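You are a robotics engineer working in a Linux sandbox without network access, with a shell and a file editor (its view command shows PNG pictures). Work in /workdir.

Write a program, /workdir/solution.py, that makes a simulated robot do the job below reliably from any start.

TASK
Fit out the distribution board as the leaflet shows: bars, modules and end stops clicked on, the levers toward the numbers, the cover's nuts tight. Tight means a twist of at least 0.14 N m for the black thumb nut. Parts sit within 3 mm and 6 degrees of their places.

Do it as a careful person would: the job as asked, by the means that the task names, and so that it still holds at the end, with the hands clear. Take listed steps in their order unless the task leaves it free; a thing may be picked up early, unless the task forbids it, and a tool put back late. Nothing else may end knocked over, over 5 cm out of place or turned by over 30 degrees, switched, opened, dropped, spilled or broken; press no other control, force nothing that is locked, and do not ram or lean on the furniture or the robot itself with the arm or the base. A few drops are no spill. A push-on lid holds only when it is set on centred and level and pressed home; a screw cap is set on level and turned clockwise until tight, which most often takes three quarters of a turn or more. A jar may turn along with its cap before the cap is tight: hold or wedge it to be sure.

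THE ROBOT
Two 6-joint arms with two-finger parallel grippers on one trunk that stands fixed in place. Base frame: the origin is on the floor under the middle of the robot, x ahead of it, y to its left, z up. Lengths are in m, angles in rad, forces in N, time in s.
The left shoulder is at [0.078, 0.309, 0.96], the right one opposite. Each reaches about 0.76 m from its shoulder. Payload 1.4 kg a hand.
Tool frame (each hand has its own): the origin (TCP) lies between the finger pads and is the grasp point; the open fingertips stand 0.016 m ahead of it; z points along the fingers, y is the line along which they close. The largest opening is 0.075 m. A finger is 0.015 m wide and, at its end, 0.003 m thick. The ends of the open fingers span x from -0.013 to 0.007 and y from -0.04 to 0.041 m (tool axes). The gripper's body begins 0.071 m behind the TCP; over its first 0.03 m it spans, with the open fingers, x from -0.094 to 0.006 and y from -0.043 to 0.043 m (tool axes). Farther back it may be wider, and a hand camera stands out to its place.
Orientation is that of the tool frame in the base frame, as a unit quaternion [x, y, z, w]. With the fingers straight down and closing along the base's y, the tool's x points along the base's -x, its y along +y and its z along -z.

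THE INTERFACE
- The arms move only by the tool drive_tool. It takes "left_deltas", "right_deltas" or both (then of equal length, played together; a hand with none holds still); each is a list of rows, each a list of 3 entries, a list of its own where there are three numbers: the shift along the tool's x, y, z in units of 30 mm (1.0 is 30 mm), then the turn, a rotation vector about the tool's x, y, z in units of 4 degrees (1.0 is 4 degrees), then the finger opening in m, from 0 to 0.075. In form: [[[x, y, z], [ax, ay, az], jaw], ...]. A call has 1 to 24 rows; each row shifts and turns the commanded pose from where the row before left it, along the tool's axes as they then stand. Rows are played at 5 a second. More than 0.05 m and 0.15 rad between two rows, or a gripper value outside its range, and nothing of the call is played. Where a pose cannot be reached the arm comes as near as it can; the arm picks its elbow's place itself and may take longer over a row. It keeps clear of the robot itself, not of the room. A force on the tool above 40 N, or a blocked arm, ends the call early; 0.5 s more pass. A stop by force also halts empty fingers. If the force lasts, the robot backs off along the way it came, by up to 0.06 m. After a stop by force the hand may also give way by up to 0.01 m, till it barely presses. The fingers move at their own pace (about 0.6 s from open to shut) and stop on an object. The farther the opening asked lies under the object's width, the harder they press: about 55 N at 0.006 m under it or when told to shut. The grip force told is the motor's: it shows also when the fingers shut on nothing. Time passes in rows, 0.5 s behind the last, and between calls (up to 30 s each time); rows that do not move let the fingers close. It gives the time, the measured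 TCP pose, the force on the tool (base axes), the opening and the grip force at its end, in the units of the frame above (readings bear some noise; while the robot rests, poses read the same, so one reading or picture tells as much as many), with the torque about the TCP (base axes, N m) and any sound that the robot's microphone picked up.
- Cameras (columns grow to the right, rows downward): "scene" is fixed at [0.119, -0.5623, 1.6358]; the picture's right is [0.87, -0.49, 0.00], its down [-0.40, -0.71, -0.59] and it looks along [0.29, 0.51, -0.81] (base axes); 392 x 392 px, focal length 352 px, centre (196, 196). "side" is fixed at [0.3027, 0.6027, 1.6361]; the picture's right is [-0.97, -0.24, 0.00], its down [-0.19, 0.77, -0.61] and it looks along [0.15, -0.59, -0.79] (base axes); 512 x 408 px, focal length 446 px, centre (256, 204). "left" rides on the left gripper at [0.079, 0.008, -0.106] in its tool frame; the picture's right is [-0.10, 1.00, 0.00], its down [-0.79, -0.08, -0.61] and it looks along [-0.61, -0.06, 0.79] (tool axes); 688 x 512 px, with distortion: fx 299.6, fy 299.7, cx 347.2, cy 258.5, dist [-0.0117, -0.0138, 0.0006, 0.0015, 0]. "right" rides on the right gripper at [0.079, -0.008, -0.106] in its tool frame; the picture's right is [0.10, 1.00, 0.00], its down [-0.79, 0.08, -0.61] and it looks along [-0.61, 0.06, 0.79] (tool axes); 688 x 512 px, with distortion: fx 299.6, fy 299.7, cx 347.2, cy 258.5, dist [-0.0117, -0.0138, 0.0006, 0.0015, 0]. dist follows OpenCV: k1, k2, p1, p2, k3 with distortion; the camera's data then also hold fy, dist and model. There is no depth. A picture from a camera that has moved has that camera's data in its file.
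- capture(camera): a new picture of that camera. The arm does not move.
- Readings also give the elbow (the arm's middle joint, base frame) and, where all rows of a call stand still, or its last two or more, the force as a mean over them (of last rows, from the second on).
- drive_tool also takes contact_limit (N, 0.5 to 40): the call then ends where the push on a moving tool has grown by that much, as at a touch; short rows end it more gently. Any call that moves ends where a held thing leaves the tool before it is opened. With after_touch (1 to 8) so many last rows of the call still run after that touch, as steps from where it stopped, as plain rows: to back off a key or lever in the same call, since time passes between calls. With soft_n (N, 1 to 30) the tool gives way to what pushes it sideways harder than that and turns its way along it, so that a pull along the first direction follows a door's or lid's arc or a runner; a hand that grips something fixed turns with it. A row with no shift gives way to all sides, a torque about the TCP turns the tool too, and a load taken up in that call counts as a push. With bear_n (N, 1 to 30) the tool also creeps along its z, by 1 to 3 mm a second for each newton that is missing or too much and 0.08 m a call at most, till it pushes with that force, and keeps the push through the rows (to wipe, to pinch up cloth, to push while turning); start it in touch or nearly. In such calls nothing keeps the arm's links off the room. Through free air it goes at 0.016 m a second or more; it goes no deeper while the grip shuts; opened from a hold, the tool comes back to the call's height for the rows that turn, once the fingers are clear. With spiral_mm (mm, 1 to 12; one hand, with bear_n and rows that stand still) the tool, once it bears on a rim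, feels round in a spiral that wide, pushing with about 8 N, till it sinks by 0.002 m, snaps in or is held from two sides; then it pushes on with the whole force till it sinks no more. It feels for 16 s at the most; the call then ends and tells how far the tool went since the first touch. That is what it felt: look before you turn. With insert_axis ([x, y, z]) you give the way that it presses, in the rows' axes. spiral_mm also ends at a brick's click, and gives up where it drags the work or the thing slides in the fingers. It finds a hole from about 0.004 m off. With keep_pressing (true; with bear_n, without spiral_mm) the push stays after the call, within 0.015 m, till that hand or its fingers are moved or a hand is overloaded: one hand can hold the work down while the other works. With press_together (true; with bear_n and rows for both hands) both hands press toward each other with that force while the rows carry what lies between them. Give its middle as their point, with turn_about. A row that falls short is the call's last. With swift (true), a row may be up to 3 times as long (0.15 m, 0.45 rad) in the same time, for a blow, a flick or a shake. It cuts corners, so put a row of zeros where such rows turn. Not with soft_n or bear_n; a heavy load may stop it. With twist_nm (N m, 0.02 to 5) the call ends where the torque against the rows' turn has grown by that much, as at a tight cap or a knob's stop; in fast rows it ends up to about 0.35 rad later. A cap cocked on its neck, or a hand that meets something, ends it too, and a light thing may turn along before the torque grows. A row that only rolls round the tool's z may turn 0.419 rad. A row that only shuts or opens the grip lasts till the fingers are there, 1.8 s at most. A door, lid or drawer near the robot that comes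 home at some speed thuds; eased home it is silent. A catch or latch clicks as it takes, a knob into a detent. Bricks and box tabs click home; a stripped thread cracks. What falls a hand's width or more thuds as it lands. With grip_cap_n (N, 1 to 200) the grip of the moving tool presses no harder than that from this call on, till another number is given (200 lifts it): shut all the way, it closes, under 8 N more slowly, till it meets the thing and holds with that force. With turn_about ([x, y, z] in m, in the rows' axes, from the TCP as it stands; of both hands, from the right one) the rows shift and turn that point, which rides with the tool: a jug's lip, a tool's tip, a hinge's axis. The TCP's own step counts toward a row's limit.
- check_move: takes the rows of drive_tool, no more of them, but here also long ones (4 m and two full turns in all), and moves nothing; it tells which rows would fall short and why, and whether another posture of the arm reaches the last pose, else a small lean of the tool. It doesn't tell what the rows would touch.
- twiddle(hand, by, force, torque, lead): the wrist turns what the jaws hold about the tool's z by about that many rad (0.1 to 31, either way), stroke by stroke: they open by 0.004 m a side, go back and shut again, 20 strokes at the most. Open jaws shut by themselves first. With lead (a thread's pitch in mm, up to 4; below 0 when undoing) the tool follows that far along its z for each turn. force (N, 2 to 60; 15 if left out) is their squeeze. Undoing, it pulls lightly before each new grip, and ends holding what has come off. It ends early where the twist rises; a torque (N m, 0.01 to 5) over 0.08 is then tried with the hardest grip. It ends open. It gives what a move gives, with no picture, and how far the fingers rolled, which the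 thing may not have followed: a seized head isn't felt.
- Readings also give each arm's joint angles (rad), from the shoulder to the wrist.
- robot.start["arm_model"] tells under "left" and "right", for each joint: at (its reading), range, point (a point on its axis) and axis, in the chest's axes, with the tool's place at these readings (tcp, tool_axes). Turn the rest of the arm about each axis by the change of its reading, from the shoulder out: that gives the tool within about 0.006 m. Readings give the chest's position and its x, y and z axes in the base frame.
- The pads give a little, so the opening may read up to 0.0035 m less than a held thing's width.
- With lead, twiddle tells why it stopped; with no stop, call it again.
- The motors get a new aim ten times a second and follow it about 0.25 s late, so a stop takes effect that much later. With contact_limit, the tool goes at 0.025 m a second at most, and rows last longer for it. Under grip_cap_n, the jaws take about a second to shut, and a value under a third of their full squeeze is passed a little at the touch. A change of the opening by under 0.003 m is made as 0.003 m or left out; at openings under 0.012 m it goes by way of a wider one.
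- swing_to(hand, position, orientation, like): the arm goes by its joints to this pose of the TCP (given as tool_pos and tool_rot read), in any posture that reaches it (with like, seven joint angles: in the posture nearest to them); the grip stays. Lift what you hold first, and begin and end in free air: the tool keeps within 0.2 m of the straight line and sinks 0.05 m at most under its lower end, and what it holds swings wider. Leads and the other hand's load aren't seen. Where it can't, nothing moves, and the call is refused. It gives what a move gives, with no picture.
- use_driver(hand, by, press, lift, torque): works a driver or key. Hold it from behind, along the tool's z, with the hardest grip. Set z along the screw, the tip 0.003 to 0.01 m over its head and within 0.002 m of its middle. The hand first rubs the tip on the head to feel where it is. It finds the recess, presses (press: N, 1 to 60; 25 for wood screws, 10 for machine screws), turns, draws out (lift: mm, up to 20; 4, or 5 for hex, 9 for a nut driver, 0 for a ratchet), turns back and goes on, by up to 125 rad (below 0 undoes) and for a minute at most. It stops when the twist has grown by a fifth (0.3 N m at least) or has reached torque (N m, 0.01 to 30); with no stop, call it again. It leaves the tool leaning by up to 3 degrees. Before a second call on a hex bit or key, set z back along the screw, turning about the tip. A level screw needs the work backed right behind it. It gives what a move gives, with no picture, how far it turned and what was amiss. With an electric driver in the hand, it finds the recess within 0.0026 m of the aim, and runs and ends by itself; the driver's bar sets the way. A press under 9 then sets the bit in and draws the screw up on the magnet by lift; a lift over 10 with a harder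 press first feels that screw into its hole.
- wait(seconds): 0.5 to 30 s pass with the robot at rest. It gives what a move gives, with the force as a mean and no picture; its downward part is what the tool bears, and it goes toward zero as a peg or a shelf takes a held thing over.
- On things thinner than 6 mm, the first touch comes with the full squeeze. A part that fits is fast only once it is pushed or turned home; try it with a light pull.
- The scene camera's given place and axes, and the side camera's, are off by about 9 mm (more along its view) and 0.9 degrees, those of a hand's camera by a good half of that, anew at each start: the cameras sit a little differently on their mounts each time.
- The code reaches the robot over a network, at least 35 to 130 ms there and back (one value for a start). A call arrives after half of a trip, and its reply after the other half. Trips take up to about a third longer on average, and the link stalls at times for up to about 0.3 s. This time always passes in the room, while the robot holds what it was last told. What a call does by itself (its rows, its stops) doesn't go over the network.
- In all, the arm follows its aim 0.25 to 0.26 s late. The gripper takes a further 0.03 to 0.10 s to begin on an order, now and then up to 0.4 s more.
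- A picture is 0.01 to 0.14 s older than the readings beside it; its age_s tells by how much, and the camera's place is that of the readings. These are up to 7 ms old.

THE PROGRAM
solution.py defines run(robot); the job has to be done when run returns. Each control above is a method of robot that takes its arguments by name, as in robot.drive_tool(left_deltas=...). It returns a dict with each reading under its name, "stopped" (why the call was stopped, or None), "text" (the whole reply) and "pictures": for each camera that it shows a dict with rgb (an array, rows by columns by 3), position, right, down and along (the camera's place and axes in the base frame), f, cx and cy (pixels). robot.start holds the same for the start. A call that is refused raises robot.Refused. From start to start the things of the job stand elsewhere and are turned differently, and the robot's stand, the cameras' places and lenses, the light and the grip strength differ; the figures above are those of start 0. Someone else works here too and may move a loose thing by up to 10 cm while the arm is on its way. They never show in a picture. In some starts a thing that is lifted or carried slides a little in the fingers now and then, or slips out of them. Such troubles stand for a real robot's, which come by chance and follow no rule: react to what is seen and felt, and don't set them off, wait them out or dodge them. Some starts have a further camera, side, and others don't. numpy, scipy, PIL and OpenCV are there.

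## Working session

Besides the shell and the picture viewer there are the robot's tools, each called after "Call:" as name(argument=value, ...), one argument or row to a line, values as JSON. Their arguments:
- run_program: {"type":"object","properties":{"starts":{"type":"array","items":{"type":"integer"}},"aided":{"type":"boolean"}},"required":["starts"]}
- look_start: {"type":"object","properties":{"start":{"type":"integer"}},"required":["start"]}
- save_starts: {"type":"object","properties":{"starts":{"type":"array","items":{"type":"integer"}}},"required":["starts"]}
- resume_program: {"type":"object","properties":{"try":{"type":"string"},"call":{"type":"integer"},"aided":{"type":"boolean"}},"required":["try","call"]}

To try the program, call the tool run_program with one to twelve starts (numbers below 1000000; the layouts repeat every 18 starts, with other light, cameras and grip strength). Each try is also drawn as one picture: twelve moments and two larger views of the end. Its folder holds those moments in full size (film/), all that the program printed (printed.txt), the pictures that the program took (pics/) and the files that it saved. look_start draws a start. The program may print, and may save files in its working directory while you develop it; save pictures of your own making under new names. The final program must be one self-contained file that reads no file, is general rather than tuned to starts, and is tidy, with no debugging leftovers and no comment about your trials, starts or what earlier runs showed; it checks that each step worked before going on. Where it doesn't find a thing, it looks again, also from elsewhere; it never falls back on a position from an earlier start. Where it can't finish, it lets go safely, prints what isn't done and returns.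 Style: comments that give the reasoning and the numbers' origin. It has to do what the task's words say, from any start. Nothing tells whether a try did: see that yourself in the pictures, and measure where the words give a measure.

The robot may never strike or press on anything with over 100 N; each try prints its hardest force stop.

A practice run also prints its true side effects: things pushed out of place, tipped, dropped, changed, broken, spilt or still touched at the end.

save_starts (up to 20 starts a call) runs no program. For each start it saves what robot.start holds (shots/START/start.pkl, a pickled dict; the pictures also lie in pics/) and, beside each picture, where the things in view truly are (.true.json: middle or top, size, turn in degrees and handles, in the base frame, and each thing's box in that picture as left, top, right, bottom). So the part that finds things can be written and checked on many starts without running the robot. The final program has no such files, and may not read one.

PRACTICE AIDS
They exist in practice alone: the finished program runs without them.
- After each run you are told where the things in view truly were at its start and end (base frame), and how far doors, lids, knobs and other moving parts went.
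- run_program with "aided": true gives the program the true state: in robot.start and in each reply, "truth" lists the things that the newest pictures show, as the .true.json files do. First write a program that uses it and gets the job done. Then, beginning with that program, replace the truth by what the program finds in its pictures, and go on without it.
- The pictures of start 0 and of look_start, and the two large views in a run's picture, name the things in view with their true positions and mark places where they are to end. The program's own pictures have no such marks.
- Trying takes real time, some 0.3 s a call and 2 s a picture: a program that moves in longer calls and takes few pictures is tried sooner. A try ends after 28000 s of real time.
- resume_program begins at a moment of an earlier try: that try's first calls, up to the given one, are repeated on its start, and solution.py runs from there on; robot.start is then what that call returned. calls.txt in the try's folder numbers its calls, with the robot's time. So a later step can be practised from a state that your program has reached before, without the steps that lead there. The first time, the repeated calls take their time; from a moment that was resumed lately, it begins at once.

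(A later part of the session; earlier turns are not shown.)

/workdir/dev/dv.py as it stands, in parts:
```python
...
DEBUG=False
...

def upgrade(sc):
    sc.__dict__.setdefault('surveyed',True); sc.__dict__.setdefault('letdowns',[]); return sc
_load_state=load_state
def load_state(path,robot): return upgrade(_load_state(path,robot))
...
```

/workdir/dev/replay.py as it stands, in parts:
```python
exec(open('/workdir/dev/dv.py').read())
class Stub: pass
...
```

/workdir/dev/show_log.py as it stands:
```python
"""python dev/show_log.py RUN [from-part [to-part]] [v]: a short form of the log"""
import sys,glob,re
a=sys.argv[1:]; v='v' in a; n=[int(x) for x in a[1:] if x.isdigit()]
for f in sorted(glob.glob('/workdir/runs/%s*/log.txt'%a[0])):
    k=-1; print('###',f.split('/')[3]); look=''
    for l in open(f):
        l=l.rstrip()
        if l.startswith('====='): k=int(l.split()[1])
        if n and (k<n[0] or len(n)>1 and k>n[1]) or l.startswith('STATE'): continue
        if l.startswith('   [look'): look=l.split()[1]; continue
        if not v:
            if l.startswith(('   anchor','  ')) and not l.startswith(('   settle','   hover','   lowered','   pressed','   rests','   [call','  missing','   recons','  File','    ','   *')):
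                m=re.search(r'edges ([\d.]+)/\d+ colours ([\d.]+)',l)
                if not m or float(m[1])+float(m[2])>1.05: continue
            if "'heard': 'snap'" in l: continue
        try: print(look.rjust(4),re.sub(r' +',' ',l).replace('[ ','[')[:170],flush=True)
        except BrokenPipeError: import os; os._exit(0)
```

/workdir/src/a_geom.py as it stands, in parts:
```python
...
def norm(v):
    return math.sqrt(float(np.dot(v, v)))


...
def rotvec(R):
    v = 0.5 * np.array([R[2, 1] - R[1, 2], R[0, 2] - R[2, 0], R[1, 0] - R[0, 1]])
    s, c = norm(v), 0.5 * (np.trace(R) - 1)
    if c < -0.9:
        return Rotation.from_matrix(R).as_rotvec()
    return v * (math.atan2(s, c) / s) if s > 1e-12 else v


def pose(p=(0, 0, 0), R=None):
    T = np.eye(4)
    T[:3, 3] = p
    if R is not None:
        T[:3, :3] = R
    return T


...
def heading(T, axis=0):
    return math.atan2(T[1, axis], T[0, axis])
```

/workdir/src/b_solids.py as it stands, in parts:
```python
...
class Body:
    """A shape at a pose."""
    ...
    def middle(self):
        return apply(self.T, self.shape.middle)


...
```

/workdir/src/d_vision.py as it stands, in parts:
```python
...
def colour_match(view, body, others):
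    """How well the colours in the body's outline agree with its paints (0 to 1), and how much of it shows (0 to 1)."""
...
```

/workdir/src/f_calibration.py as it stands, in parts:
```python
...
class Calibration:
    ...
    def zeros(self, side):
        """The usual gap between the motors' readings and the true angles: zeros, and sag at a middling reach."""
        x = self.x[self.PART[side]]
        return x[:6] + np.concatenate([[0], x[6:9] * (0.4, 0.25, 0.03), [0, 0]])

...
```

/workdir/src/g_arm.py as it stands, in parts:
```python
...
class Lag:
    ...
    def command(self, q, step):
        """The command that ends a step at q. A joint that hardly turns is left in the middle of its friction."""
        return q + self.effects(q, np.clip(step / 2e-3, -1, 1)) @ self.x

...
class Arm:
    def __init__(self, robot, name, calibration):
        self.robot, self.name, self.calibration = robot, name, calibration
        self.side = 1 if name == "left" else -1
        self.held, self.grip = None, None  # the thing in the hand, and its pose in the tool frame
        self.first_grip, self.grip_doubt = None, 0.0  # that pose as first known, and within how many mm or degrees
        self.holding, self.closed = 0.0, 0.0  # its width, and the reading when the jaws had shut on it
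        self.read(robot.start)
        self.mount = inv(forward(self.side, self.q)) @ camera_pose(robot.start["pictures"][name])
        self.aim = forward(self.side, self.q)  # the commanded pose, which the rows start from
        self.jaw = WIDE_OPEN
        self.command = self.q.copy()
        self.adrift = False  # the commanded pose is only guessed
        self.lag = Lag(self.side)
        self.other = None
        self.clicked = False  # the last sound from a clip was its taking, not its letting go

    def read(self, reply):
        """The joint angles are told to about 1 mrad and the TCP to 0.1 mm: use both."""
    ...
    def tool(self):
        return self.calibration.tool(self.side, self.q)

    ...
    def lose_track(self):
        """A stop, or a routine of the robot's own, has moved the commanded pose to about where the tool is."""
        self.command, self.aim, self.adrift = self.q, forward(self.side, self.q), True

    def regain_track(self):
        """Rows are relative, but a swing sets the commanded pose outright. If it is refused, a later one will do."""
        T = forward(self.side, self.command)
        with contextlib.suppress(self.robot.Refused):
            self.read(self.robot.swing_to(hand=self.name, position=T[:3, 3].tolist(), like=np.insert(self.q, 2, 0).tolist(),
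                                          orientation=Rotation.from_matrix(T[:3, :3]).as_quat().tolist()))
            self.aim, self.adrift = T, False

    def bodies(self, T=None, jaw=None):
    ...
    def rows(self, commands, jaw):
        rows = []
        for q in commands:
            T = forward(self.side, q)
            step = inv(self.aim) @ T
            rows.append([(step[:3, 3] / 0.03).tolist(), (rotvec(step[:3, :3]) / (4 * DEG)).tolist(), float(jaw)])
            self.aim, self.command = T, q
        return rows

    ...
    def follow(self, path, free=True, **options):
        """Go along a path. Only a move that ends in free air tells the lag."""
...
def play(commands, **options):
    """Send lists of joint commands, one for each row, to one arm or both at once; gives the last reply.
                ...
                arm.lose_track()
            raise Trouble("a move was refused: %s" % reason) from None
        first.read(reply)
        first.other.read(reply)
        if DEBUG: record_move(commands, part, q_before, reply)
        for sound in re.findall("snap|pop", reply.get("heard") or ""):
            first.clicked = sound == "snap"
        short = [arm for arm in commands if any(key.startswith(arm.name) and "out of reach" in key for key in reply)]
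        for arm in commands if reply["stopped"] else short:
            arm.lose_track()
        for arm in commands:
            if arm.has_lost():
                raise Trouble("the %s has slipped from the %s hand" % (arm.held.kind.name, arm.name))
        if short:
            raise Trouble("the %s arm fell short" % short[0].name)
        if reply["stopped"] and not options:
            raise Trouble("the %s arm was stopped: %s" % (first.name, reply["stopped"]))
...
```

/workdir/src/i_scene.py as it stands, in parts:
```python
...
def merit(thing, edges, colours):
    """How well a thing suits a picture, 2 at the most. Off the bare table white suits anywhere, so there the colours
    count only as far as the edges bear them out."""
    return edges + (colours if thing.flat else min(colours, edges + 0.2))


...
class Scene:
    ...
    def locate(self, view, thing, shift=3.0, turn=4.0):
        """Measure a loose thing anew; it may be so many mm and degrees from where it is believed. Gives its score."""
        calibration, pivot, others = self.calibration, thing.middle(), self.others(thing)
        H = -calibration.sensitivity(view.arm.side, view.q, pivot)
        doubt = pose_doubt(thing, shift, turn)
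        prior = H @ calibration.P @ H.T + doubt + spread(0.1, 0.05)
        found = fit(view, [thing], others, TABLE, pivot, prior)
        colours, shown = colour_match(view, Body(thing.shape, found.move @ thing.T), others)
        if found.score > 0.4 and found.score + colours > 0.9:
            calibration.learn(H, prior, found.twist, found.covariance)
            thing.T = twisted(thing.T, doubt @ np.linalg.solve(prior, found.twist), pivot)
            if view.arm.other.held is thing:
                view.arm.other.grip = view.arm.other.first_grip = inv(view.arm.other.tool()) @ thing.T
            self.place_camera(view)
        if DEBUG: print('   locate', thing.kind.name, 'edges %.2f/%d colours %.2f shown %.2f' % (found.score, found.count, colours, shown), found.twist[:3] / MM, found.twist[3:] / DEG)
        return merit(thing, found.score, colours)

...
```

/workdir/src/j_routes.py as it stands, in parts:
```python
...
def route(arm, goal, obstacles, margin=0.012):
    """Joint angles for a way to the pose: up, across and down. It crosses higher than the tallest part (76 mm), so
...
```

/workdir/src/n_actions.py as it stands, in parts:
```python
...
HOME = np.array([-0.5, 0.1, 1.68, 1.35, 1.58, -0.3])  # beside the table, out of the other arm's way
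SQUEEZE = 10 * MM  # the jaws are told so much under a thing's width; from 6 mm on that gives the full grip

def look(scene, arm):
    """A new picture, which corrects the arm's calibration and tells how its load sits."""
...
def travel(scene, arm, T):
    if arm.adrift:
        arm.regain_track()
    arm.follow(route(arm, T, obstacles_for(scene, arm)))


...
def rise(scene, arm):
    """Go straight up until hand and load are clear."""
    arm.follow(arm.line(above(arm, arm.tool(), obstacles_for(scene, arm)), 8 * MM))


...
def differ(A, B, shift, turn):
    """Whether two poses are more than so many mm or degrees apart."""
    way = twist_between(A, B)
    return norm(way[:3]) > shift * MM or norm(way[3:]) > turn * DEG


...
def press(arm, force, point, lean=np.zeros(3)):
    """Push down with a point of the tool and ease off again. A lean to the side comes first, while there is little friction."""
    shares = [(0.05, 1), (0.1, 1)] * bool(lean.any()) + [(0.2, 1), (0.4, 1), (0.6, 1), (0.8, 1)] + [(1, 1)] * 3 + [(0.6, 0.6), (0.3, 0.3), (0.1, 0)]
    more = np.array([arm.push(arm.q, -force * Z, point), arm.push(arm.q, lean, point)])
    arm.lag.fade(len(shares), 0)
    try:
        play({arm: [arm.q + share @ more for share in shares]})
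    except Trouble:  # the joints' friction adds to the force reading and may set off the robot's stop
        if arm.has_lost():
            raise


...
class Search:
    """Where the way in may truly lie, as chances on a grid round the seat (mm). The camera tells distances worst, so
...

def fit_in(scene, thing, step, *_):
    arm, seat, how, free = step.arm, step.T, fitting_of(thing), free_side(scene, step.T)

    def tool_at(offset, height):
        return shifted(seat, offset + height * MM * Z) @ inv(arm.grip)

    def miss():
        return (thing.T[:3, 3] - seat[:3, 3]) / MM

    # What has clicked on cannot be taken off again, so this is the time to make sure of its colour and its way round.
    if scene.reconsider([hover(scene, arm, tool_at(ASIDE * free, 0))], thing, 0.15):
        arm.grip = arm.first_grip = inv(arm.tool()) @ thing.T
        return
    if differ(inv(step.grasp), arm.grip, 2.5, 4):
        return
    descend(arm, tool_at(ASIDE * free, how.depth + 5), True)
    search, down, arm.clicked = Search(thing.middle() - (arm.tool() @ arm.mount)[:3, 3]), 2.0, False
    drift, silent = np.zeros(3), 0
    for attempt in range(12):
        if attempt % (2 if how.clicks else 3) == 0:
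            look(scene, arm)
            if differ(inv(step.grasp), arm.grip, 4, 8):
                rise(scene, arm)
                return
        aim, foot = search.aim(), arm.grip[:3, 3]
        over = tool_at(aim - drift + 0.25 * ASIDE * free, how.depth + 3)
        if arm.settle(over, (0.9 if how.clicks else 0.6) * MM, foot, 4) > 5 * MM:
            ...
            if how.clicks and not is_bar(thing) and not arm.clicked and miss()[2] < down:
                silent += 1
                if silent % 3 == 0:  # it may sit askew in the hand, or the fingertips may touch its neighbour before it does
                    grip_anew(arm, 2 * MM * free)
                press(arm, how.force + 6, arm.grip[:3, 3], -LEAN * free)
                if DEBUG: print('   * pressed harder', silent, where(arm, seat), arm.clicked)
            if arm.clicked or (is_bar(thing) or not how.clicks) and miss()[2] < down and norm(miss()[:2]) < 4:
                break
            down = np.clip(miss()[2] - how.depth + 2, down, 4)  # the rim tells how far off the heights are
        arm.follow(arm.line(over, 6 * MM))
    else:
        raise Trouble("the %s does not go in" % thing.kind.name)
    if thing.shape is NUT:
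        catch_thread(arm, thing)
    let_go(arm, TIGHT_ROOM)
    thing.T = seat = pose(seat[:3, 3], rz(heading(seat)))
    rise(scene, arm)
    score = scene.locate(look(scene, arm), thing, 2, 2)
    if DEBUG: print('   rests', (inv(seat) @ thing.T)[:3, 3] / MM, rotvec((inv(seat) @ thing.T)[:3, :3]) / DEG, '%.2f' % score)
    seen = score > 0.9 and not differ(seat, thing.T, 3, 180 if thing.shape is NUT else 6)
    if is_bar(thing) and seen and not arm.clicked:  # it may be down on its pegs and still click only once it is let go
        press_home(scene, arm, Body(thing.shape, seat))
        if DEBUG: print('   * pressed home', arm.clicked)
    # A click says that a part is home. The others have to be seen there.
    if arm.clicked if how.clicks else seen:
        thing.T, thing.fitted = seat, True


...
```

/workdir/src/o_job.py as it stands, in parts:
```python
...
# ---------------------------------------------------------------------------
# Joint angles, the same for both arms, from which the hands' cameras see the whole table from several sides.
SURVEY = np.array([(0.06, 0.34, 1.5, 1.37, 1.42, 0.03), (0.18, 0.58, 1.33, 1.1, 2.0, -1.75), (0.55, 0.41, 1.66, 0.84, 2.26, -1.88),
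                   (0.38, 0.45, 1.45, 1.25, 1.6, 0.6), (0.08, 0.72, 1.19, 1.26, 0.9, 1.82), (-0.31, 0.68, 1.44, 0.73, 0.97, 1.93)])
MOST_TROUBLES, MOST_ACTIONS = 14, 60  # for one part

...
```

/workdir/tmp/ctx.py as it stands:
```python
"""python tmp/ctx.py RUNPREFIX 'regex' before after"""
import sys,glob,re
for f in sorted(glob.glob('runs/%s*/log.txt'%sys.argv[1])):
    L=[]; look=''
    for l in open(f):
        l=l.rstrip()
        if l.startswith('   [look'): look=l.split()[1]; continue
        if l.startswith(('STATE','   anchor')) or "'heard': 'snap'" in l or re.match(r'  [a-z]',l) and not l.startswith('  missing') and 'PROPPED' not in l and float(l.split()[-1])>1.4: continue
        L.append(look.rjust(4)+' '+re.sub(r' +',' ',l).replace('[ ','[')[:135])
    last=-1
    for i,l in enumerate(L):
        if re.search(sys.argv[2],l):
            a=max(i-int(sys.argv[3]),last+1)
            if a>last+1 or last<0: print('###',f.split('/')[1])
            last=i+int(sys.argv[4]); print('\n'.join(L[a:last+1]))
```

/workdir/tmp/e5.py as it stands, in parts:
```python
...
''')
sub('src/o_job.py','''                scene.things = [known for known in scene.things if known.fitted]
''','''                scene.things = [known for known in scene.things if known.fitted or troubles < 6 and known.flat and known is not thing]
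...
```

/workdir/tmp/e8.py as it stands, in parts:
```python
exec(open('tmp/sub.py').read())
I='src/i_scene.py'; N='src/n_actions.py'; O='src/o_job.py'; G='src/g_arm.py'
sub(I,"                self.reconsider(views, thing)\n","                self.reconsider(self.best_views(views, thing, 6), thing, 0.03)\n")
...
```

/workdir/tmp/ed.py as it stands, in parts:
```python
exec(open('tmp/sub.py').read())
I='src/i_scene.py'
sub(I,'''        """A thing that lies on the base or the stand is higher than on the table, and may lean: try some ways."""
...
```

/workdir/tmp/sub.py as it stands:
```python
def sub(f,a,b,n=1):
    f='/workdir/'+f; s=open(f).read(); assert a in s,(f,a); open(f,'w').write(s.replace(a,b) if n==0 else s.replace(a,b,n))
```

```bash
cd /workdir && python - <<'EOF'
exec(open('tmp/sub.py').read())
sub('src/g_arm.py','''        self.adrift = False  # the commanded pose is only guessed
''','''        self.adrift, self.played = False, 0  # the commanded pose is only guessed; the rows since it was last set outright
''')
sub('src/g_arm.py','''        """A stop, or a routine of the robot's own, has moved the commanded pose to about where the tool is."""''','''        """A stop of either arm, or a row out of reach, has moved the commanded pose to about where the tool is."""''')
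sub('src/g_arm.py','''        """Rows are relative, but a swing sets the commanded pose outright. If it is refused, a later one will do."""
''','''        """Rows are relative and their small errors add up, but a swing sets the commanded pose outright. If it is
        refused, a later one will do."""
''')
sub('src/g_arm.py','''            self.aim, self.adrift = T, False
''','''            self.aim, self.adrift, self.played = T, False, 0
''')
sub('src/g_arm.py','''            self.aim, self.command = T, q
''','''            self.aim, self.command, self.played = T, q, self.played + 1
''')
sub('src/g_arm.py','''        for arm in commands if reply["stopped"] else short:''','''        for arm in (first, first.other) if reply["stopped"] else short:''')
sub('src/n_actions.py','''    if arm.adrift:
        arm.regain_track()
    arm.follow(route(''','''    if arm.adrift or arm.played > 400:
        arm.regain_track()
    arm.follow(route(''')
sub('src/n_actions.py','''        play({arm: [arm.q + share @ more for share in shares]})''','''        play({arm: [arm.lag.command(arm.q, np.zeros(6)) + share @ more for share in shares]})''')
sub('src/n_actions.py','''    search, down, arm.clicked = Search(thing.middle() - (arm.tool() @ arm.mount)[:3, 3]), 2.0, False
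    drift, silent = np.zeros(3), 0
''','''    search, arm.clicked = Search(thing.middle() - (arm.tool() @ arm.mount)[:3, 3]), False
    drift, silent, rims, down = np.zeros(3), 0, [], 1.8  # a part that reads less than `down` over its seat is in it
''')
sub('src/n_actions.py','''            down = np.clip(miss()[2] - how.depth + 2, down, 4)  # the rim tells how far off the heights are
''','''            if miss()[2] > down and norm(miss()[:2]) < 3.5:  # the rim tells how far off the heights are
                rims.append(miss()[2] - how.depth)
                down = np.clip(np.median(rims) + 2, 1.8, 4)
''')
sub('src/n_actions.py','''    thing.T = seat = pose(seat[:3, 3], rz(heading(seat)))
    rise(scene, arm)
    score = scene.locate(look(scene, arm), thing, 2, 2)
    if DEBUG: print('   rests', (inv(seat) @ thing.T)[:3, 3] / MM, rotvec((inv(seat) @ thing.T)[:3, :3]) / DEG, '%.2f' % score)
    seen = score > 0.9 and not differ(seat, thing.T, 3, 180 if thing.shape is NUT else 6)
''','''    thing.T = seat = pose(seat[:3, 3], rz(heading(seat)))
    rise(scene, arm)
    seen = rests_in(scene, arm, thing, seat, () if how.clicks else SURVEY[[3, 0]])
''')
sub('src/n_actions.py','''def fit_in(scene''','''def rests_in(scene, arm, thing, seat, outlooks):
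    """Whether a part is seen in its seat. If the hand's shadow hides it, the hand goes to some other outlooks."""
    for q in [None, *outlooks]:
        if q is not None:
            travel(scene, arm, scene.calibration.tool(arm.side, q))
        thing.T = seat
        score = scene.locate(look(scene, arm), thing, 2, 2)
        if DEBUG: print('   rests', (inv(seat) @ thing.T)[:3, 3] / MM, rotvec((inv(seat) @ thing.T)[:3, :3]) / DEG, '%.2f' % score)
        if score > 0.9:
            return not differ(seat, thing.T, 3, 180 if thing.shape is NUT else 6)
    return False


def fit_in(scene''')
s=open('src/o_job.py').read()
i=s.index("# Joint angles, the same for both arms"); j=s.index("MOST_TROUBLES")
block=s[i:j]; open('src/o_job.py','w').write(s[:i]+s[j:])
sub('src/n_actions.py','SQUEEZE = 10',block+'SQUEEZE = 10')
sub('src/i_scene.py','''    """How well a thing suits a picture, 2 at the most. Off the bare table white suits anywhere, so there the colours
    count only as far as the edges bear them out."""
    return edges + (colours if thing.flat else min(colours, edges + 0.2))
''','''    """How well a thing suits a picture, 2 at the most. A shadow may suit a black thing, and off the bare table white
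    suits anywhere, so the colours count only as far as the edges bear them out."""
    return edges + min(colours, edges + (0.45 if thing.flat else 0.2))
''')
sub('src/i_scene.py','''        colours, shown = colour_match(view, Body(thing.shape, found.move @ thing.T), others)
        if found.score > 0.4 and found.score + colours > 0.9:''','''        # Against the light the colours fail, but edges that fit well are proof enough.
        colours = max(colour_match(view, Body(thing.shape, found.move @ thing.T), others)[0], found.score - 0.25)
        if found.score > 0.4 and found.score + colours > 0.9:''')
sub('src/i_scene.py',"""'edges %.2f/%d colours %.2f shown %.2f' % (found.score, found.count, colours, shown), found.twist[:3] / MM""","""'edges %.2f/%d colours %.2f' % (found.score, found.count, colours), found.twist[:3] / MM""")
sub('dev/dv.py',"def upgrade(sc):\n","def upgrade(sc):\n    for a in sc.arms: a.__dict__.setdefault('played',0)\n")
EOF
cat tmp/t.py; python tmp/ctx.py 052 'cable entry: .*not where' 9 1 | head -90
```

```text
exec(open('dev/replay.py').read())
import json
DEBUG=len(sys.argv)==2
for s in map(int,sys.argv[1:]):
    sc,views=ready(s); t=time.time()
    sc.find_fixtures(views); sc.find_things(views,False)
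    print(s,'%.0fs'%(time.time()-t),' '.join('%s%s:%.2f'%(x.kind.name[:2]+x.kind.name[-3:],'' if x.T[2,2]>.9 else '_',x.score) for x in sc.things if x.score<1.35),'MISSING',[k.name for k in KINDS.values() if sc.missing(k)],sc.table_low,(inv(sc.base.T)@sc.fixtures[0].T)[:2,3]*1e3)
    tr=json.load(open(f'shots/{s}/pics/000_scene.true.json'))['things']; C=np.array([x['centre'] for x in tr]); M=np.array([x.middle() for x in sc.things])
    j=np.linalg.norm(C[:,None]-M,axis=2).argmin(1); A=cv2.estimateAffinePartial2D(M[j,:2].astype('f4')*1e3,C[:,:2].astype('f4')*1e3,ransacReprojThreshold=5)[0]
    err=np.c_[M[j,:2]*1e3@A[:,:2].T+A[:,2]-C[:,:2]*1e3,(M[j,2]-C[:,2])*1e3]
    print('   scale %.3f'%norm(A[0,:2]),[(x['name'],sc.things[k].kind.name,e.round(1)) for x,k,e in zip(tr,j,err) if norm(e)>2.5 or sc.things[k].kind.name.split()[-1] not in x['name'] or ('band' in x['name'] and x['name'][:3]!=sc.things[k].kind.name[:3])])
    print('   flips',[(x['name'],x['yaw']) for x,k in zip(tr,j) if x['tilt']==0 and 'band' in x['name'] and math.cos(heading(sc.things[k].T)-(x['yaw']+90)*DEG)<.9]) if any(x['tilt']==0 and 'band' in x['name'] and math.cos(heading(sc.things[k].T)-(x['yaw']+90)*DEG)<.9 for x,k in zip(tr,j)) else 0
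    wide=[x for x in sc.things if x.kind.name in('main switch','leakage breaker')]
    cv2.imwrite(f'tmp/wide{s}.png',grid([cv2.copyMakeBorder(i,0,160-i.shape[0],0,180-i.shape[1],0) for w in wide for i in [overlay(v,[w],sc.others(w),TABLE,size=(179,159),pad=8,label='%d %s'%(s,w.kind.name[:4])) for v in sc.best_views(views,w,2)]],4))
    bb=[x for x in sc.things if x.kind.name=='busbar'][0]
    cv2.imwrite(f'tmp/bb{s}.png',np.hstack([cv2.copyMakeBorder(i,0,200-i.shape[0],0,480-i.shape[1],0) for i in [overlay(v,[bb],sc.others(bb),TABLE,size=(479,199),pad=8,label=str(s)) for v in sc.best_views(views,bb,2)]]))
    pickle.dump([(x.kind.name,inv(sc.base.T)@x.T,x.flat) for x in sc.things]+[sc.base.T],open(f'tmp/layout{s}.pkl','wb'))
### 052_start120
 218  pressed off [0.3 0. -0.5] turn [0.2 0. -0.2] F [3.1 -2.2 -0.2] w 13.0 [0.407 0.02 0.755] False
 227  locate cable entry edges 0.81/99 colours 0.84 shown 0.91 [-0.48 1.217 0.444] [0.096 -0.775 0.022]
 227  rests [0.324 -1.228 0.439] [-0.089 0.777 0.023] 1.65
 227 ===== 3 cable entry
 227 PLAN cable entry drR35/0! inf t=303 call 227 cpu 85
 230  locate cable entry edges 0.84/95 colours 0.87 shown 1.00 [-2.358 3.195 -0.625] [0.039 0.12 0.764]
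 237  locate cable entry edges 0.17/111 colours 0.79 shown 1.00 [11.037 17.668 0.254] [-0.004 0. 20.2 ]
 237  locate cable entry edges 0.12/115 colours 0.49 shown 0.92 [1.362 5.448 -0.059] [0.017 -0.007 -0.517]
 237  locate cable entry edges 0.17/111 colours 0.79 shown 1.00 [11.037 17.668 0.254] [-0.004 0. 20.2 ]
 237 cable entry: the cable entry is not where it was
 237 SURVEY
 237  busbar [0.353 -0.038 0.754] PROPPED 1.28
 237  missing []
 237 PLAN cable entry drR30/0! inf t=349 call 258 cpu 106
 260  locate cable entry edges 0.75/102 colours 0.93 shown 1.00 [-1.178 2.968 -1.562] [0.007 0.098 0.232]
 260  settle 3 [0.758 -0.335 0.901] miss 0.9 room 0.57 [12.2 -1.2 -0.9]
 267  locate cable entry edges 0.30/84 colours 0.58 shown 0.89 [16.101 7.82 0.021] [0.004 -0.002 1.277]
 267  locate cable entry edges 0.11/109 colours 0.21 shown 0.66 [2.868 1.172 0.045] [0.005 -0.006 -1.263]
 267  locate cable entry edges 0.30/84 colours 0.58 shown 0.89 [16.101 7.82 0.021] [0.004 -0.002 1.277]
 267 cable entry: the cable entry is not where it was
 267 SURVEY
### 052_start121
 163  hover off [-2.3 0.1 22.6] turn [0.3 0.3 -0.1] F [-4.7 4.9 -1.8] w 12.9 [0.406 0.021 0.778]
 163  lowered off [0.3 0.1 -1.3] turn [0.1 0.2 0.1] F [3.4 -3.8 3.8] w 12.9 [0.407 0.02 0.755] aim [0. 0.]
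 163  pressed off [-0.4 -0.4 -1. ] turn [0.2 0.1 -0.1] F [-4.3 3.9 1.4] w 12.9 [0.407 0.02 0.755] False
 178  locate cable entry edges 0.82/98 colours 0.90 shown 0.90 [-0.529 0.611 0.408] [-0.143 -0.482 -0.044]
 178  rests [-0.434 0.583 0.404] [-0.146 -0.482 -0.044] 1.72
 178 ===== 3 cable entry
 178 PLAN cable entry piR50/14 fiR50/14 1.5 t=282 call 178 cpu 93
 181  locate cable entry edges 0.06/99 colours 0.33 shown 1.00 [0.3 0.055 0.026] [-0. -0.003 -0.335]
 181  locate cable entry edges 0.17/89 colours 0.35 shown 1.00 [-15.819 -6.294 -0.036] [-0.003 0.013 -6.174]
 181 cable entry: the cable entry is not where it was
 181 SURVEY
### 052_start127
  81  locate green bar edges 0.70/113 colours 0.84 shown 1.00 [0.063 0.491 2.313] [2.519 0.166 -0.651]
  81  rests [0.023 0.963 2.281] [2.515 0.192 -0.65 ] 1.54
  81 ===== 2 cable entry
  81 PLAN cable entry drL45/0! inf t=141 call 81 cpu 72
  84  locate cable entry edges 0.86/104 colours 0.85 shown 1.00 [-0.242 -1.856 -0.253] [0.013 0.038 -0.652]
  84  settle 3 [1.345 0.717 0.291] miss 1.5 room 0.34 [-5.7 0.5 0.4]
  91  locate cable entry edges 0.04/100 colours 0.00 shown 1.00 [-9.497 3.261 -0.082] [0. 0.009 6.442]
  91  locate cable entry edges 0.01/97 colours 0.00 shown 0.97 [0.235 0.089 0.022] [0.001 -0.003 0.103]
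  91  locate cable entry edges 0.04/100 colours 0.00 shown 1.00 [-9.497 3.261 -0.082] [0. 0.009 6.442]
  91 cable entry: the cable entry is not where it was
  91 SURVEY
### 052_start127
 235  pressed off [-0.3 0.8 -1.3] turn [0.3 0. 0. ] F [-10.2 -7.3 2.5] w 13.2 [0.407 -0.03 0.755] False
 247  locate cable entry edges 0.79/97 colours 0.73 shown 0.92 [-0.438 0.683 0.211] [0.662 0.342 0.062]
 247  rests [-0.503 0.798 0.209] [0.66 0.345 0.063] 1.53
 247 ===== 3 cable entry
 247 PLAN cable entry drR0/0! inf t=395 call 247 cpu 115
 249  locate cable entry edges 0.55/96 colours 0.85 shown 0.90 [0.239 0.388 0.049] [0.001 0.023 -1.863]
 254  locate cable entry edges 0.01/23 colours 0.00 shown 0.56 [-0.912 0.552 0. ] [-0. 0. -0.359]
 254  locate cable entry edges 0.05/84 colours 0.00 shown 0.56 [-1.885 0.067 0.008] [0. 0.001 -0.859]
 254  locate cable entry edges 0.01/23 colours 0.00 shown 0.56 [-0.912 0.552 0. ] [-0. 0. -0.359]
 254 cable entry: the cable entry is not where it was
 254 SURVEY
### 052_start131
 182  locate cable entry edges 0.75/98 colours 0.79 shown 0.90 [0.656 1.528 1.601] [-0.792 0.467 -0.094]
 182  rests [0.584 1.365 1.577] [-0.787 0.467 -0.093] 1.54
 182 ===== 3 cable entry
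 182 PLAN cable entry drR25/0! inf t=325 call 182 cpu 121
 185  locate cable entry edges 0.74/95 colours 0.86 shown 0.92 [-2.197 3.162 -2.453] [0.091 0.128 0.753]
 185  settle 3 [2.43 -1.108 2.272] miss 2.8 room 0.54 [8. -0.5 -2.3]
 192  locate cable entry edges 0.28/139 colours 0.72 shown 1.00 [5.188 34.742 0.049] [0.015 -0.006 4.963]
 192  locate cable entry edges 0.10/129 colours 0.13 shown 0.94 [0.749 3.064 -0.077] [-0.002 -0.005 1.231]
 192  locate cable entry edges 0.28/139 colours 0.72 shown 1.00 [5.188 34.742 0.049] [0.015 -0.006 4.963]
 192 cable entry: the cable entry is not where it was
 192 SURVEY
### 052_start131
 215  settle 3 [0.241 -1.107 1.086] miss 1.2 room 0.53 [-5.3 0.2 -1.5]
 222  locate cable entry edges 0.44/132 colours 0.72 shown 1.00 [12.544 24.255 0.005] [0.044 0.002 1.526]
 222  locate cable entry edges 0.45/132 colours 0.72 shown 1.00 [-0.019 0.016 0.015] [0.03 0.004 -0.02 ]
 222 PLAN cable entry drR15/0! inf t=394 call 222 cpu 133
 224  locate cable entry edges 0.51/40 colours 0.59 shown 0.74 [-2.38 0.288 -0.058] [0.002 0.008 -0.245]
 224  settle 3 [0.682 -1.109 0.894] miss 1.3 room 0.54 [0.5 0.2 0.7]
 231  locate cable entry edges 0.36/103 colours 0.61 shown 1.00 [-0.795 20.974 0.107] [-0. -0.002 -0.615]
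 231  locate cable entry edges 0.21/102 colours 0.37 shown 1.00 [-0.568 2.961 -0.084] [0.007 0.004 -1.392]
 231  locate cable entry edges 0.36/103 colours 0.61 shown 1.00 [-0.795 20.974 0.107] [-0. -0.002 -0.615]
 231 cable entry: the cable entry is not where it was
 231 SURVEY
 231  missing []
 231 PLAN cable entry drR15/0! inf t=432 call 252 cpu 143
 254  locate cable entry edges 0.81/43 colours 0.83 shown 0.62 [-0.392 3.475 -0.509] [0.024 0.002 0.48 ]
 260  locate cable entry edges 0.14/122 colours 0.15 shown 1.00 [-2.36 10.697 -0.007] [0.002 0.001 8.413]
 260  locate cable entry edges 0.14/113 colours 0.07 shown 0.93 [-1.711 2.455 -0.095] [0.009 0.011 2.317]
 260  locate cable entry edges 0.14/122 colours 0.15 shown 1.00 [-2.36 10.697 -0.007] [0.002 0.001 8.413]
 260 cable entry: the cable entry is not where it was
 260 SURVEY
```

```bash
cd /workdir && python dev/show_log.py 052_start131 3 3 | grep -E 'PLAN|cable entry:|=====|cable entry \[' | cut -c1-150 | head -40; grep -A12 'SURVEY' runs/052_start131/log.txt | grep 'cable entry \[' | head; (python tmp/t.py 0 1 2 3 4 5 > tmp/t_a.txt 2>&1 &); python tmp/t.py 6 7 8 9 10 11 > tmp/t_b.txt 2>&1; sleep 5; cat tmp/t_a.txt tmp/t_b.txt | cut -c1-200
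```

```text
     ===== 3 cable entry
     PLAN cable entry drR25/0! inf t=325 call 182 cpu 121
 192 cable entry: the cable entry is not where it was
 192 PLAN cable entry drR20/0! inf t=372 call 213 cpu 131
 222 PLAN cable entry drR15/0! inf t=394 call 222 cpu 133
 231 cable entry: the cable entry is not where it was
 231 PLAN cable entry drR15/0! inf t=432 call 252 cpu 143
 260 cable entry: the cable entry is not where it was
 260 PLAN cable entry drR15/0! inf t=482 call 282 cpu 152
 291 PLAN cable entry drR15/0! inf t=502 call 291 cpu 155
 300 cable entry: the cable entry is not where it was
 300 PLAN cable entry piR40/32 seR40/32 piR0/14 fiR0/14 3.0 t=544 call 321 cpu 164
 333 PLAN cable entry seR39/32 piR0/14 fiR0/14 1.3 t=564 call 333 cpu 166
 339 PLAN cable entry piR0/14 fiR0/14 0.3 t=575 call 339 cpu 168
 349 PLAN cable entry fiR1/14 0.1 t=588 call 349 cpu 169
0 41s bubar_:1.20 MISSING [] [-0.204 -0.38 ] [-135.161    1.386]
   scale 1.001 []
1 37s bubar_:1.25 MISSING [] [-0.206 -0.378] [-134.939   -1.101]
   scale 1.002 []
2 56s bubar_:1.34 MISSING [] [-0.204 -0.38 ] [-134.894    0.722]
   scale 1.001 []
3 40s leker_:1.32 MISSING [] [-0.208 -0.38 ] [-134.628   -1.1  ]
   scale 1.001 []
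4 42s reker:1.33 bubar_:1.08 MISSING [] [-0.204 -0.378] [-134.617   -0.152]
   scale 1.001 []
5 35s bubar_:1.32 MISSING [] [-0.204 -0.38 ] [-135.03    1.22]
   scale 1.001 []
6 47s bubar_:1.30 thnut:1.16 MISSING [] [-0.204 -0.38 ] [-135.058   -0.973]
   scale 1.000 []
7 40s bubar:1.23 MISSING [] [-0.206 -0.38 ] [-135.074    1.116]
   scale 1.000 []
8 64s bubar_:1.33 MISSING [] [-0.204 -0.38 ] [-135.102    1.256]
   scale 1.001 []
9 52s bubar_:1.13 MISSING [] [-0.204 -0.38 ] [-134.829    0.789]
   scale 1.001 []
10 42s bubar:1.27 MISSING [] [-0.204 -0.38 ] [-134.782    0.138]
   scale 1.000 []
11 40s bubar:1.28 blbar:1.32 MISSING [] [-0.204 -0.38 ] [-135.175    1.211]
   scale 1.001 []
```

```bash
cd /workdir && python tmp/ctx.py 052_start131 'PLAN cable entry dr' 0 6 | head -60; sed -n 1,40p dev/looks.py
```

```text
### 052_start131
 182 PLAN cable entry drR25/0! inf t=325 call 182 cpu 121
 185  locate cable entry edges 0.74/95 colours 0.86 shown 0.92 [-2.197 3.162 -2.453] [0.091 0.128 0.753]
 185  settle 3 [2.43 -1.108 2.272] miss 2.8 room 0.54 [8. -0.5 -2.3]
 192  locate cable entry edges 0.28/139 colours 0.72 shown 1.00 [5.188 34.742 0.049] [0.015 -0.006 4.963]
 192  locate cable entry edges 0.10/129 colours 0.13 shown 0.94 [0.749 3.064 -0.077] [-0.002 -0.005 1.231]
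 192  locate cable entry edges 0.28/139 colours 0.72 shown 1.00 [5.188 34.742 0.049] [0.015 -0.006 4.963]
 192 cable entry: the cable entry is not where it was
### 052_start131
 192 PLAN cable entry drR20/0! inf t=372 call 213 cpu 131
 215  locate cable entry edges 0.81/47 colours 0.85 shown 0.43 [-1.465 3.118 -0.942] [0.047 0.029 0.08 ]
 215  settle 3 [0.241 -1.107 1.086] miss 1.2 room 0.53 [-5.3 0.2 -1.5]
 222  locate cable entry edges 0.44/132 colours 0.72 shown 1.00 [12.544 24.255 0.005] [0.044 0.002 1.526]
 222  locate cable entry edges 0.45/132 colours 0.72 shown 1.00 [-0.019 0.016 0.015] [0.03 0.004 -0.02 ]
 222 PLAN cable entry drR15/0! inf t=394 call 222 cpu 133
 224  locate cable entry edges 0.51/40 colours 0.59 shown 0.74 [-2.38 0.288 -0.058] [0.002 0.008 -0.245]
 224  settle 3 [0.682 -1.109 0.894] miss 1.3 room 0.54 [0.5 0.2 0.7]
 231  locate cable entry edges 0.36/103 colours 0.61 shown 1.00 [-0.795 20.974 0.107] [-0. -0.002 -0.615]
 231  locate cable entry edges 0.21/102 colours 0.37 shown 1.00 [-0.568 2.961 -0.084] [0.007 0.004 -1.392]
 231  locate cable entry edges 0.36/103 colours 0.61 shown 1.00 [-0.795 20.974 0.107] [-0. -0.002 -0.615]
 231 cable entry: the cable entry is not where it was
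### 052_start131
 231 PLAN cable entry drR15/0! inf t=432 call 252 cpu 143
 254  locate cable entry edges 0.81/43 colours 0.83 shown 0.62 [-0.392 3.475 -0.509] [0.024 0.002 0.48 ]
 260  locate cable entry edges 0.14/122 colours 0.15 shown 1.00 [-2.36 10.697 -0.007] [0.002 0.001 8.413]
 260  locate cable entry edges 0.14/113 colours 0.07 shown 0.93 [-1.711 2.455 -0.095] [0.009 0.011 2.317]
 260  locate cable entry edges 0.14/122 colours 0.15 shown 1.00 [-2.36 10.697 -0.007] [0.002 0.001 8.413]
 260 cable entry: the cable entry is not where it was
 260 SURVEY
### 052_start131
 260 PLAN cable entry drR15/0! inf t=482 call 282 cpu 152
 284  locate cable entry edges 0.86/38 colours 0.79 shown 0.69 [-0.19 2.585 -0.54 ] [0.016 0.005 0.002]
 284  settle 3 [1.561 -1.259 1.793] miss 2.1 room 0.54 [-1.4 -0.4 -1.5]
 291  locate cable entry edges 0.88/104 colours 0.79 shown 1.00 [4.801 17.206 0.422] [-0.078 0.015 -0.341]
 291  locate cable entry edges 0.88/104 colours 0.79 shown 1.00 [-0.033 0.025 0.081] [-0.067 0.009 0.038]
 291 PLAN cable entry drR15/0! inf t=502 call 291 cpu 155
 293  locate cable entry edges 0.87/50 colours 0.76 shown 0.83 [-0.288 3.071 -0.101] [0.004 -0.001 -0.103]
 293  settle 3 [1.147 -0.88 1.546] miss 1.5 room 0.53 [-2.1 0.8 -0.2]
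 300  locate cable entry edges 0.02/74 colours 0.00 shown 0.62 [3.492 -14.235 0.045] [-0.003 -0.002 -0.802]
 300  locate cable entry edges 0.06/107 colours 0.00 shown 0.89 [1.418 2.102 -0.032] [0.005 -0.003 -1.301]
 300  locate cable entry edges 0.02/74 colours 0.00 shown 0.62 [3.492 -14.235 0.045] [-0.003 -0.002 -0.802]
 300 cable entry: the cable entry is not where it was
"""python dev/looks.py RUN n1 n2 ... : overlays of the believed state on the program's pictures -> tmp/a.png"""
exec(open('/workdir/dev/dv.py').read())
def looks(run):
    f=open(glob.glob('/workdir/runs/%s*/looks.pkl'%run)[0],'rb'); out={}
    while True:
        try: s=pickle.load(f)
        except EOFError: return out
        out[s['n']]=s
def restore(s):
    v=View(dict(rgb=cv2.imdecode(s['jpg'],1)[...,::-1].copy(),f=s['f'][0],fy=s['f'][1],cx=s['centre'][0]+.5,cy=s['centre'][1]+.5,dist=s['k']),s['T'])
    side=1 if s['arm']=='left' else -1
    v.hand=[Body(sh,T) for sh,T in zip(FINGER_MASKS*2+[PALMS[side],PALMS[-side]],s['hand'])]
    things=[]
    for n,T,fitted,flat in s['things']: t=Thing(KINDS[n],T); t.fitted,t.flat=fitted,flat; things.append(t)
    return v,Thing(BASE_KIND,s['base']),things
if __name__=='__main__':
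    L=looks(sys.argv[1]); ims=[]; plain='p' in sys.argv; zoom='z' in sys.argv
    for n in [int(a) for a in sys.argv[2:] if a.isdigit()]:
        v,base,things=restore(L[n])
        if plain: im=cv2.resize(v.rgb[::-1,::-1,::-1],None,fx=2 if zoom else 1,fy=2 if zoom else 1,interpolation=cv2.INTER_CUBIC)
        else: im=overlay(v,[base]+things,[],TABLE,s=2 if zoom else 1,full=True)
        if zoom: im=np.ascontiguousarray(im[256:768,344:1032])
        cv2.putText(im,str(n),(3,16),0,0.6,(0,255,255),2); ims.append(im)
    cv2.imwrite('/workdir/tmp/a.png',grid(ims,min(2,len(ims))))
```

```bash
cd /workdir && python dev/looks.py 052_start131 185 192 224 231 254 260
```

```text
(no output)
```

View /workdir/tmp/a.png

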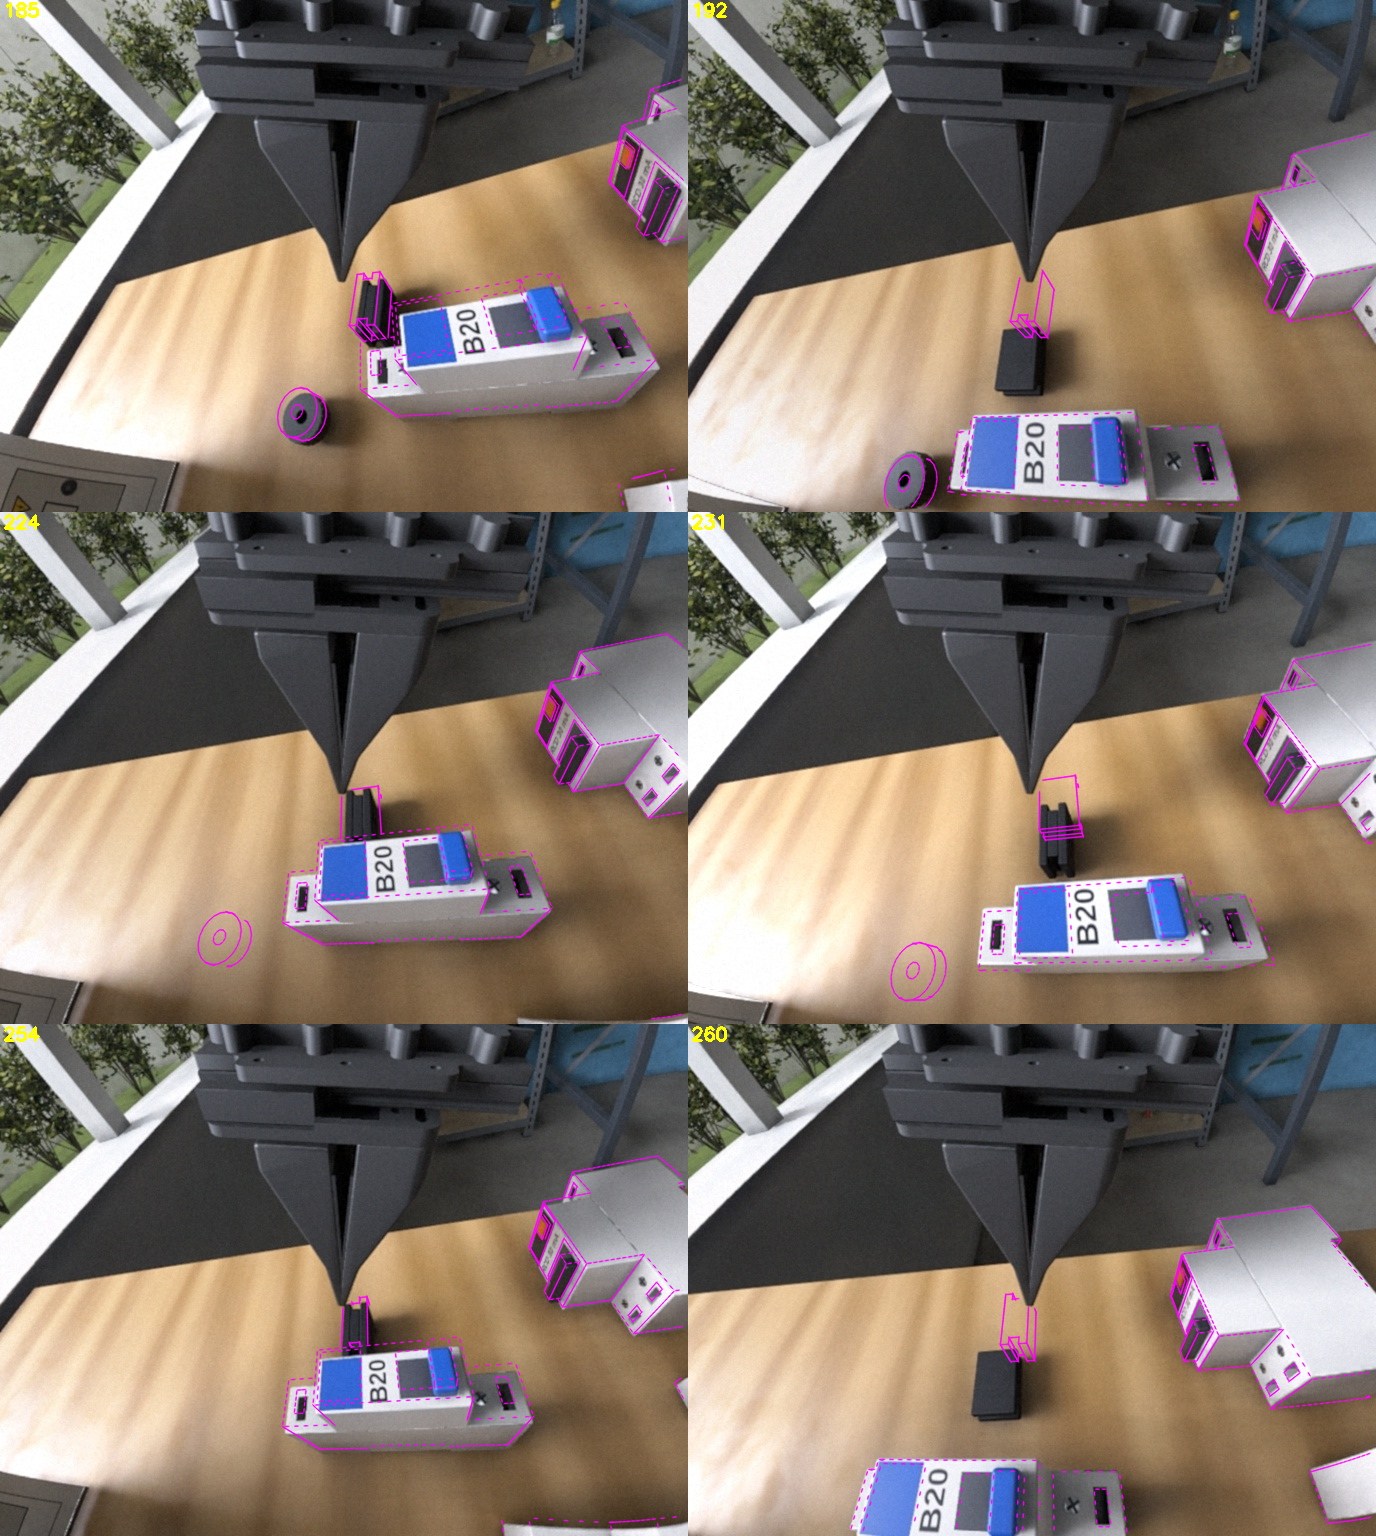

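```bash
cd /workdir && python dev/show_log.py 052_start124 14 15 | cut -c1-150 | grep -vE 'hover|lowered|pressed|held|SURVEY|missing|^ *[0-9]* +[a-z ]+ \[' | head -70
```

```text
### 052_start124
     ===== 14 end stop
     PLAN end stop piL40/35 seL40/35 piR0/35 ofR73/35 taL78/48 fiL20/48 4.7 t=776 call 514 cpu 144
 519  settle 5 [-1.875 0.642 -0.46 ] miss 2.0 room 0.70 [-4.1 1.4 2.8]
 528 PLAN end stop seL40/35 piR0/35 ofR73/35 taL78/48 fiL20/48 4.2 t=796 call 528 cpu 148
 535 PLAN end stop piR40/35 ofR70/35 taL17/48 seL10/48 piL20/48 fiL20/48 5.5 t=810 call 535 cpu 151
 541  locate end stop edges 0.06/112 colours 0.20 shown 1.00 [-0.035 0.611 0.045] [-0.011 0.006 0.197]
 541  locate end stop edges 0.08/98 colours 0.29 shown 1.00 [10.942 1.573 0.044] [-0.002 0.006 -2.582]
 541 end stop: the end stop is not where it was
 541 PLAN end stop piR40/35 ofR70/35 taL17/48 seL10/48 piL20/48 fiL20/48 6.0 t=856 call 562 cpu 168
 566 PLAN end stop drR35/0! inf t=880 call 567 cpu 171
 569 PLAN end stop piR40/35 ofR70/35 taL17/48 seL10/48 piL20/48 fiL20/48 6.4 t=887 call 569 cpu 174
 573  locate end stop edges 0.06/113 colours 0.31 shown 1.00 [0.927 -0.202 0.098] [-0.003 0.012 -0.025]
 573  locate end stop edges 0.18/113 colours 0.47 shown 1.00 [19.461 9.011 0.122] [0.002 0.007 -13.756]
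 573 end stop: the end stop is not where it was
 573 PLAN end stop piR40/35 ofR70/35 taL17/48 seL10/48 piL20/48 fiL20/48 7.0 t=926 call 594 cpu 192
 598 PLAN end stop drR35/0! inf t=951 call 599 cpu 194
 601 PLAN end stop piR40/35 ofR70/35 taL17/48 seL10/48 piL20/48 fiL20/48 7.1 t=959 call 601 cpu 197
 603  locate end stop edges 0.08/127 colours 0.39 shown 1.00 [1.21 -0.506 0.088] [0.004 -0. 0.219]
 603  locate end stop edges 0.22/104 colours 0.55 shown 1.00 [-22.483 -9.728 -0.309] [0.03 0.043 1.087]
 603 end stop: the end stop is not where it was
 603 PLAN end stop piR40/35 ofR70/35 taL17/48 seL10/48 piL20/48 fiL20/48 7.9 t=996 call 625 cpu 215
 629 end stop: the fingers do not get round the end stop
 629 PLAN end stop drR35/0! inf t=1024 call 632 cpu 219
 634 PLAN end stop piR40/35 ofR70/35 taL17/48 seL10/48 piL30/48 fiL30/48 9.0 t=1032 call 634 cpu 221
 636  locate end stop edges 0.19/105 colours 0.53 shown 1.00 [-3.583 5.529 -0.6 ] [0.008 0.013 0.937]
 636  locate end stop edges 0.33/105 colours 0.62 shown 1.00 [-15.166 -5.562 -0.339] [0.055 0.007 1.777]
 636 end stop: the end stop is not where it was
 636 PLAN end stop piR40/35 ofR70/35 taL17/48 seL10/48 piL30/48 fiL30/48 9.5 t=1070 call 657 cpu 241
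 661  locate end stop edges 0.23/125 colours 0.39 shown 1.00 [0.221 -2.217 0.051] [-0.002 -0.01 0.22 ]
 661  settle 5 [3.29 -0.086 3.914] miss 4.3 room 0.28 [-10.1 -1.2 4.2]
 661  * slid [-8.3 -0. 1. ][-0.4 -0.2 0.3] 0.13 0.77
 670 PLAN end stop ofR70/35 taL17/48 seL10/48 piL30/48 fiL30/48 4.2 t=1103 call 670 cpu 244
 683 PLAN end stop seL9/48 piL30/48 fiL30/48 2.2 t=1129 call 683 cpu 248
 689 PLAN end stop piL20/48 fiL20/48 1.3 t=1140 call 689 cpu 250
 694  locate end stop edges 0.48/92 colours 0.39 shown 1.00 [0.676 -0.448 -0.075] [-0.013 -0.003 0.056]
 700 PLAN end stop fiL20/48 0.8 t=1156 call 700 cpu 252
 700  * slid [-0.7 0.1 1.1][-0.5 1.8 -0.6] 0.53 0.71
 716 ===== 15 end stop
 716 PLAN end stop piR20/48 ofR61/48 taL48/10 seL30/10 piR20/48 fiR20/48 4.2 t=1182 call 716 cpu 256
 727 PLAN end stop ofR62/48 taL48/10 seL30/10 piR20/48 fiR20/48 4.0 t=1198 call 727 cpu 259
 742 PLAN end stop seL30/10 piR20/48 fiR20/48 2.4 t=1221 call 742 cpu 263
 748 PLAN end stop piR20/48 fiR20/48 1.3 t=1234 call 748 cpu 266
 759 PLAN end stop fiR20/48 1.0 t=1253 call 759 cpu 268
 762  settle 3 [0.918 1.146 0.7 ] miss 1.5 room 0.29 [-10.5 -0.6 -3. ]
```

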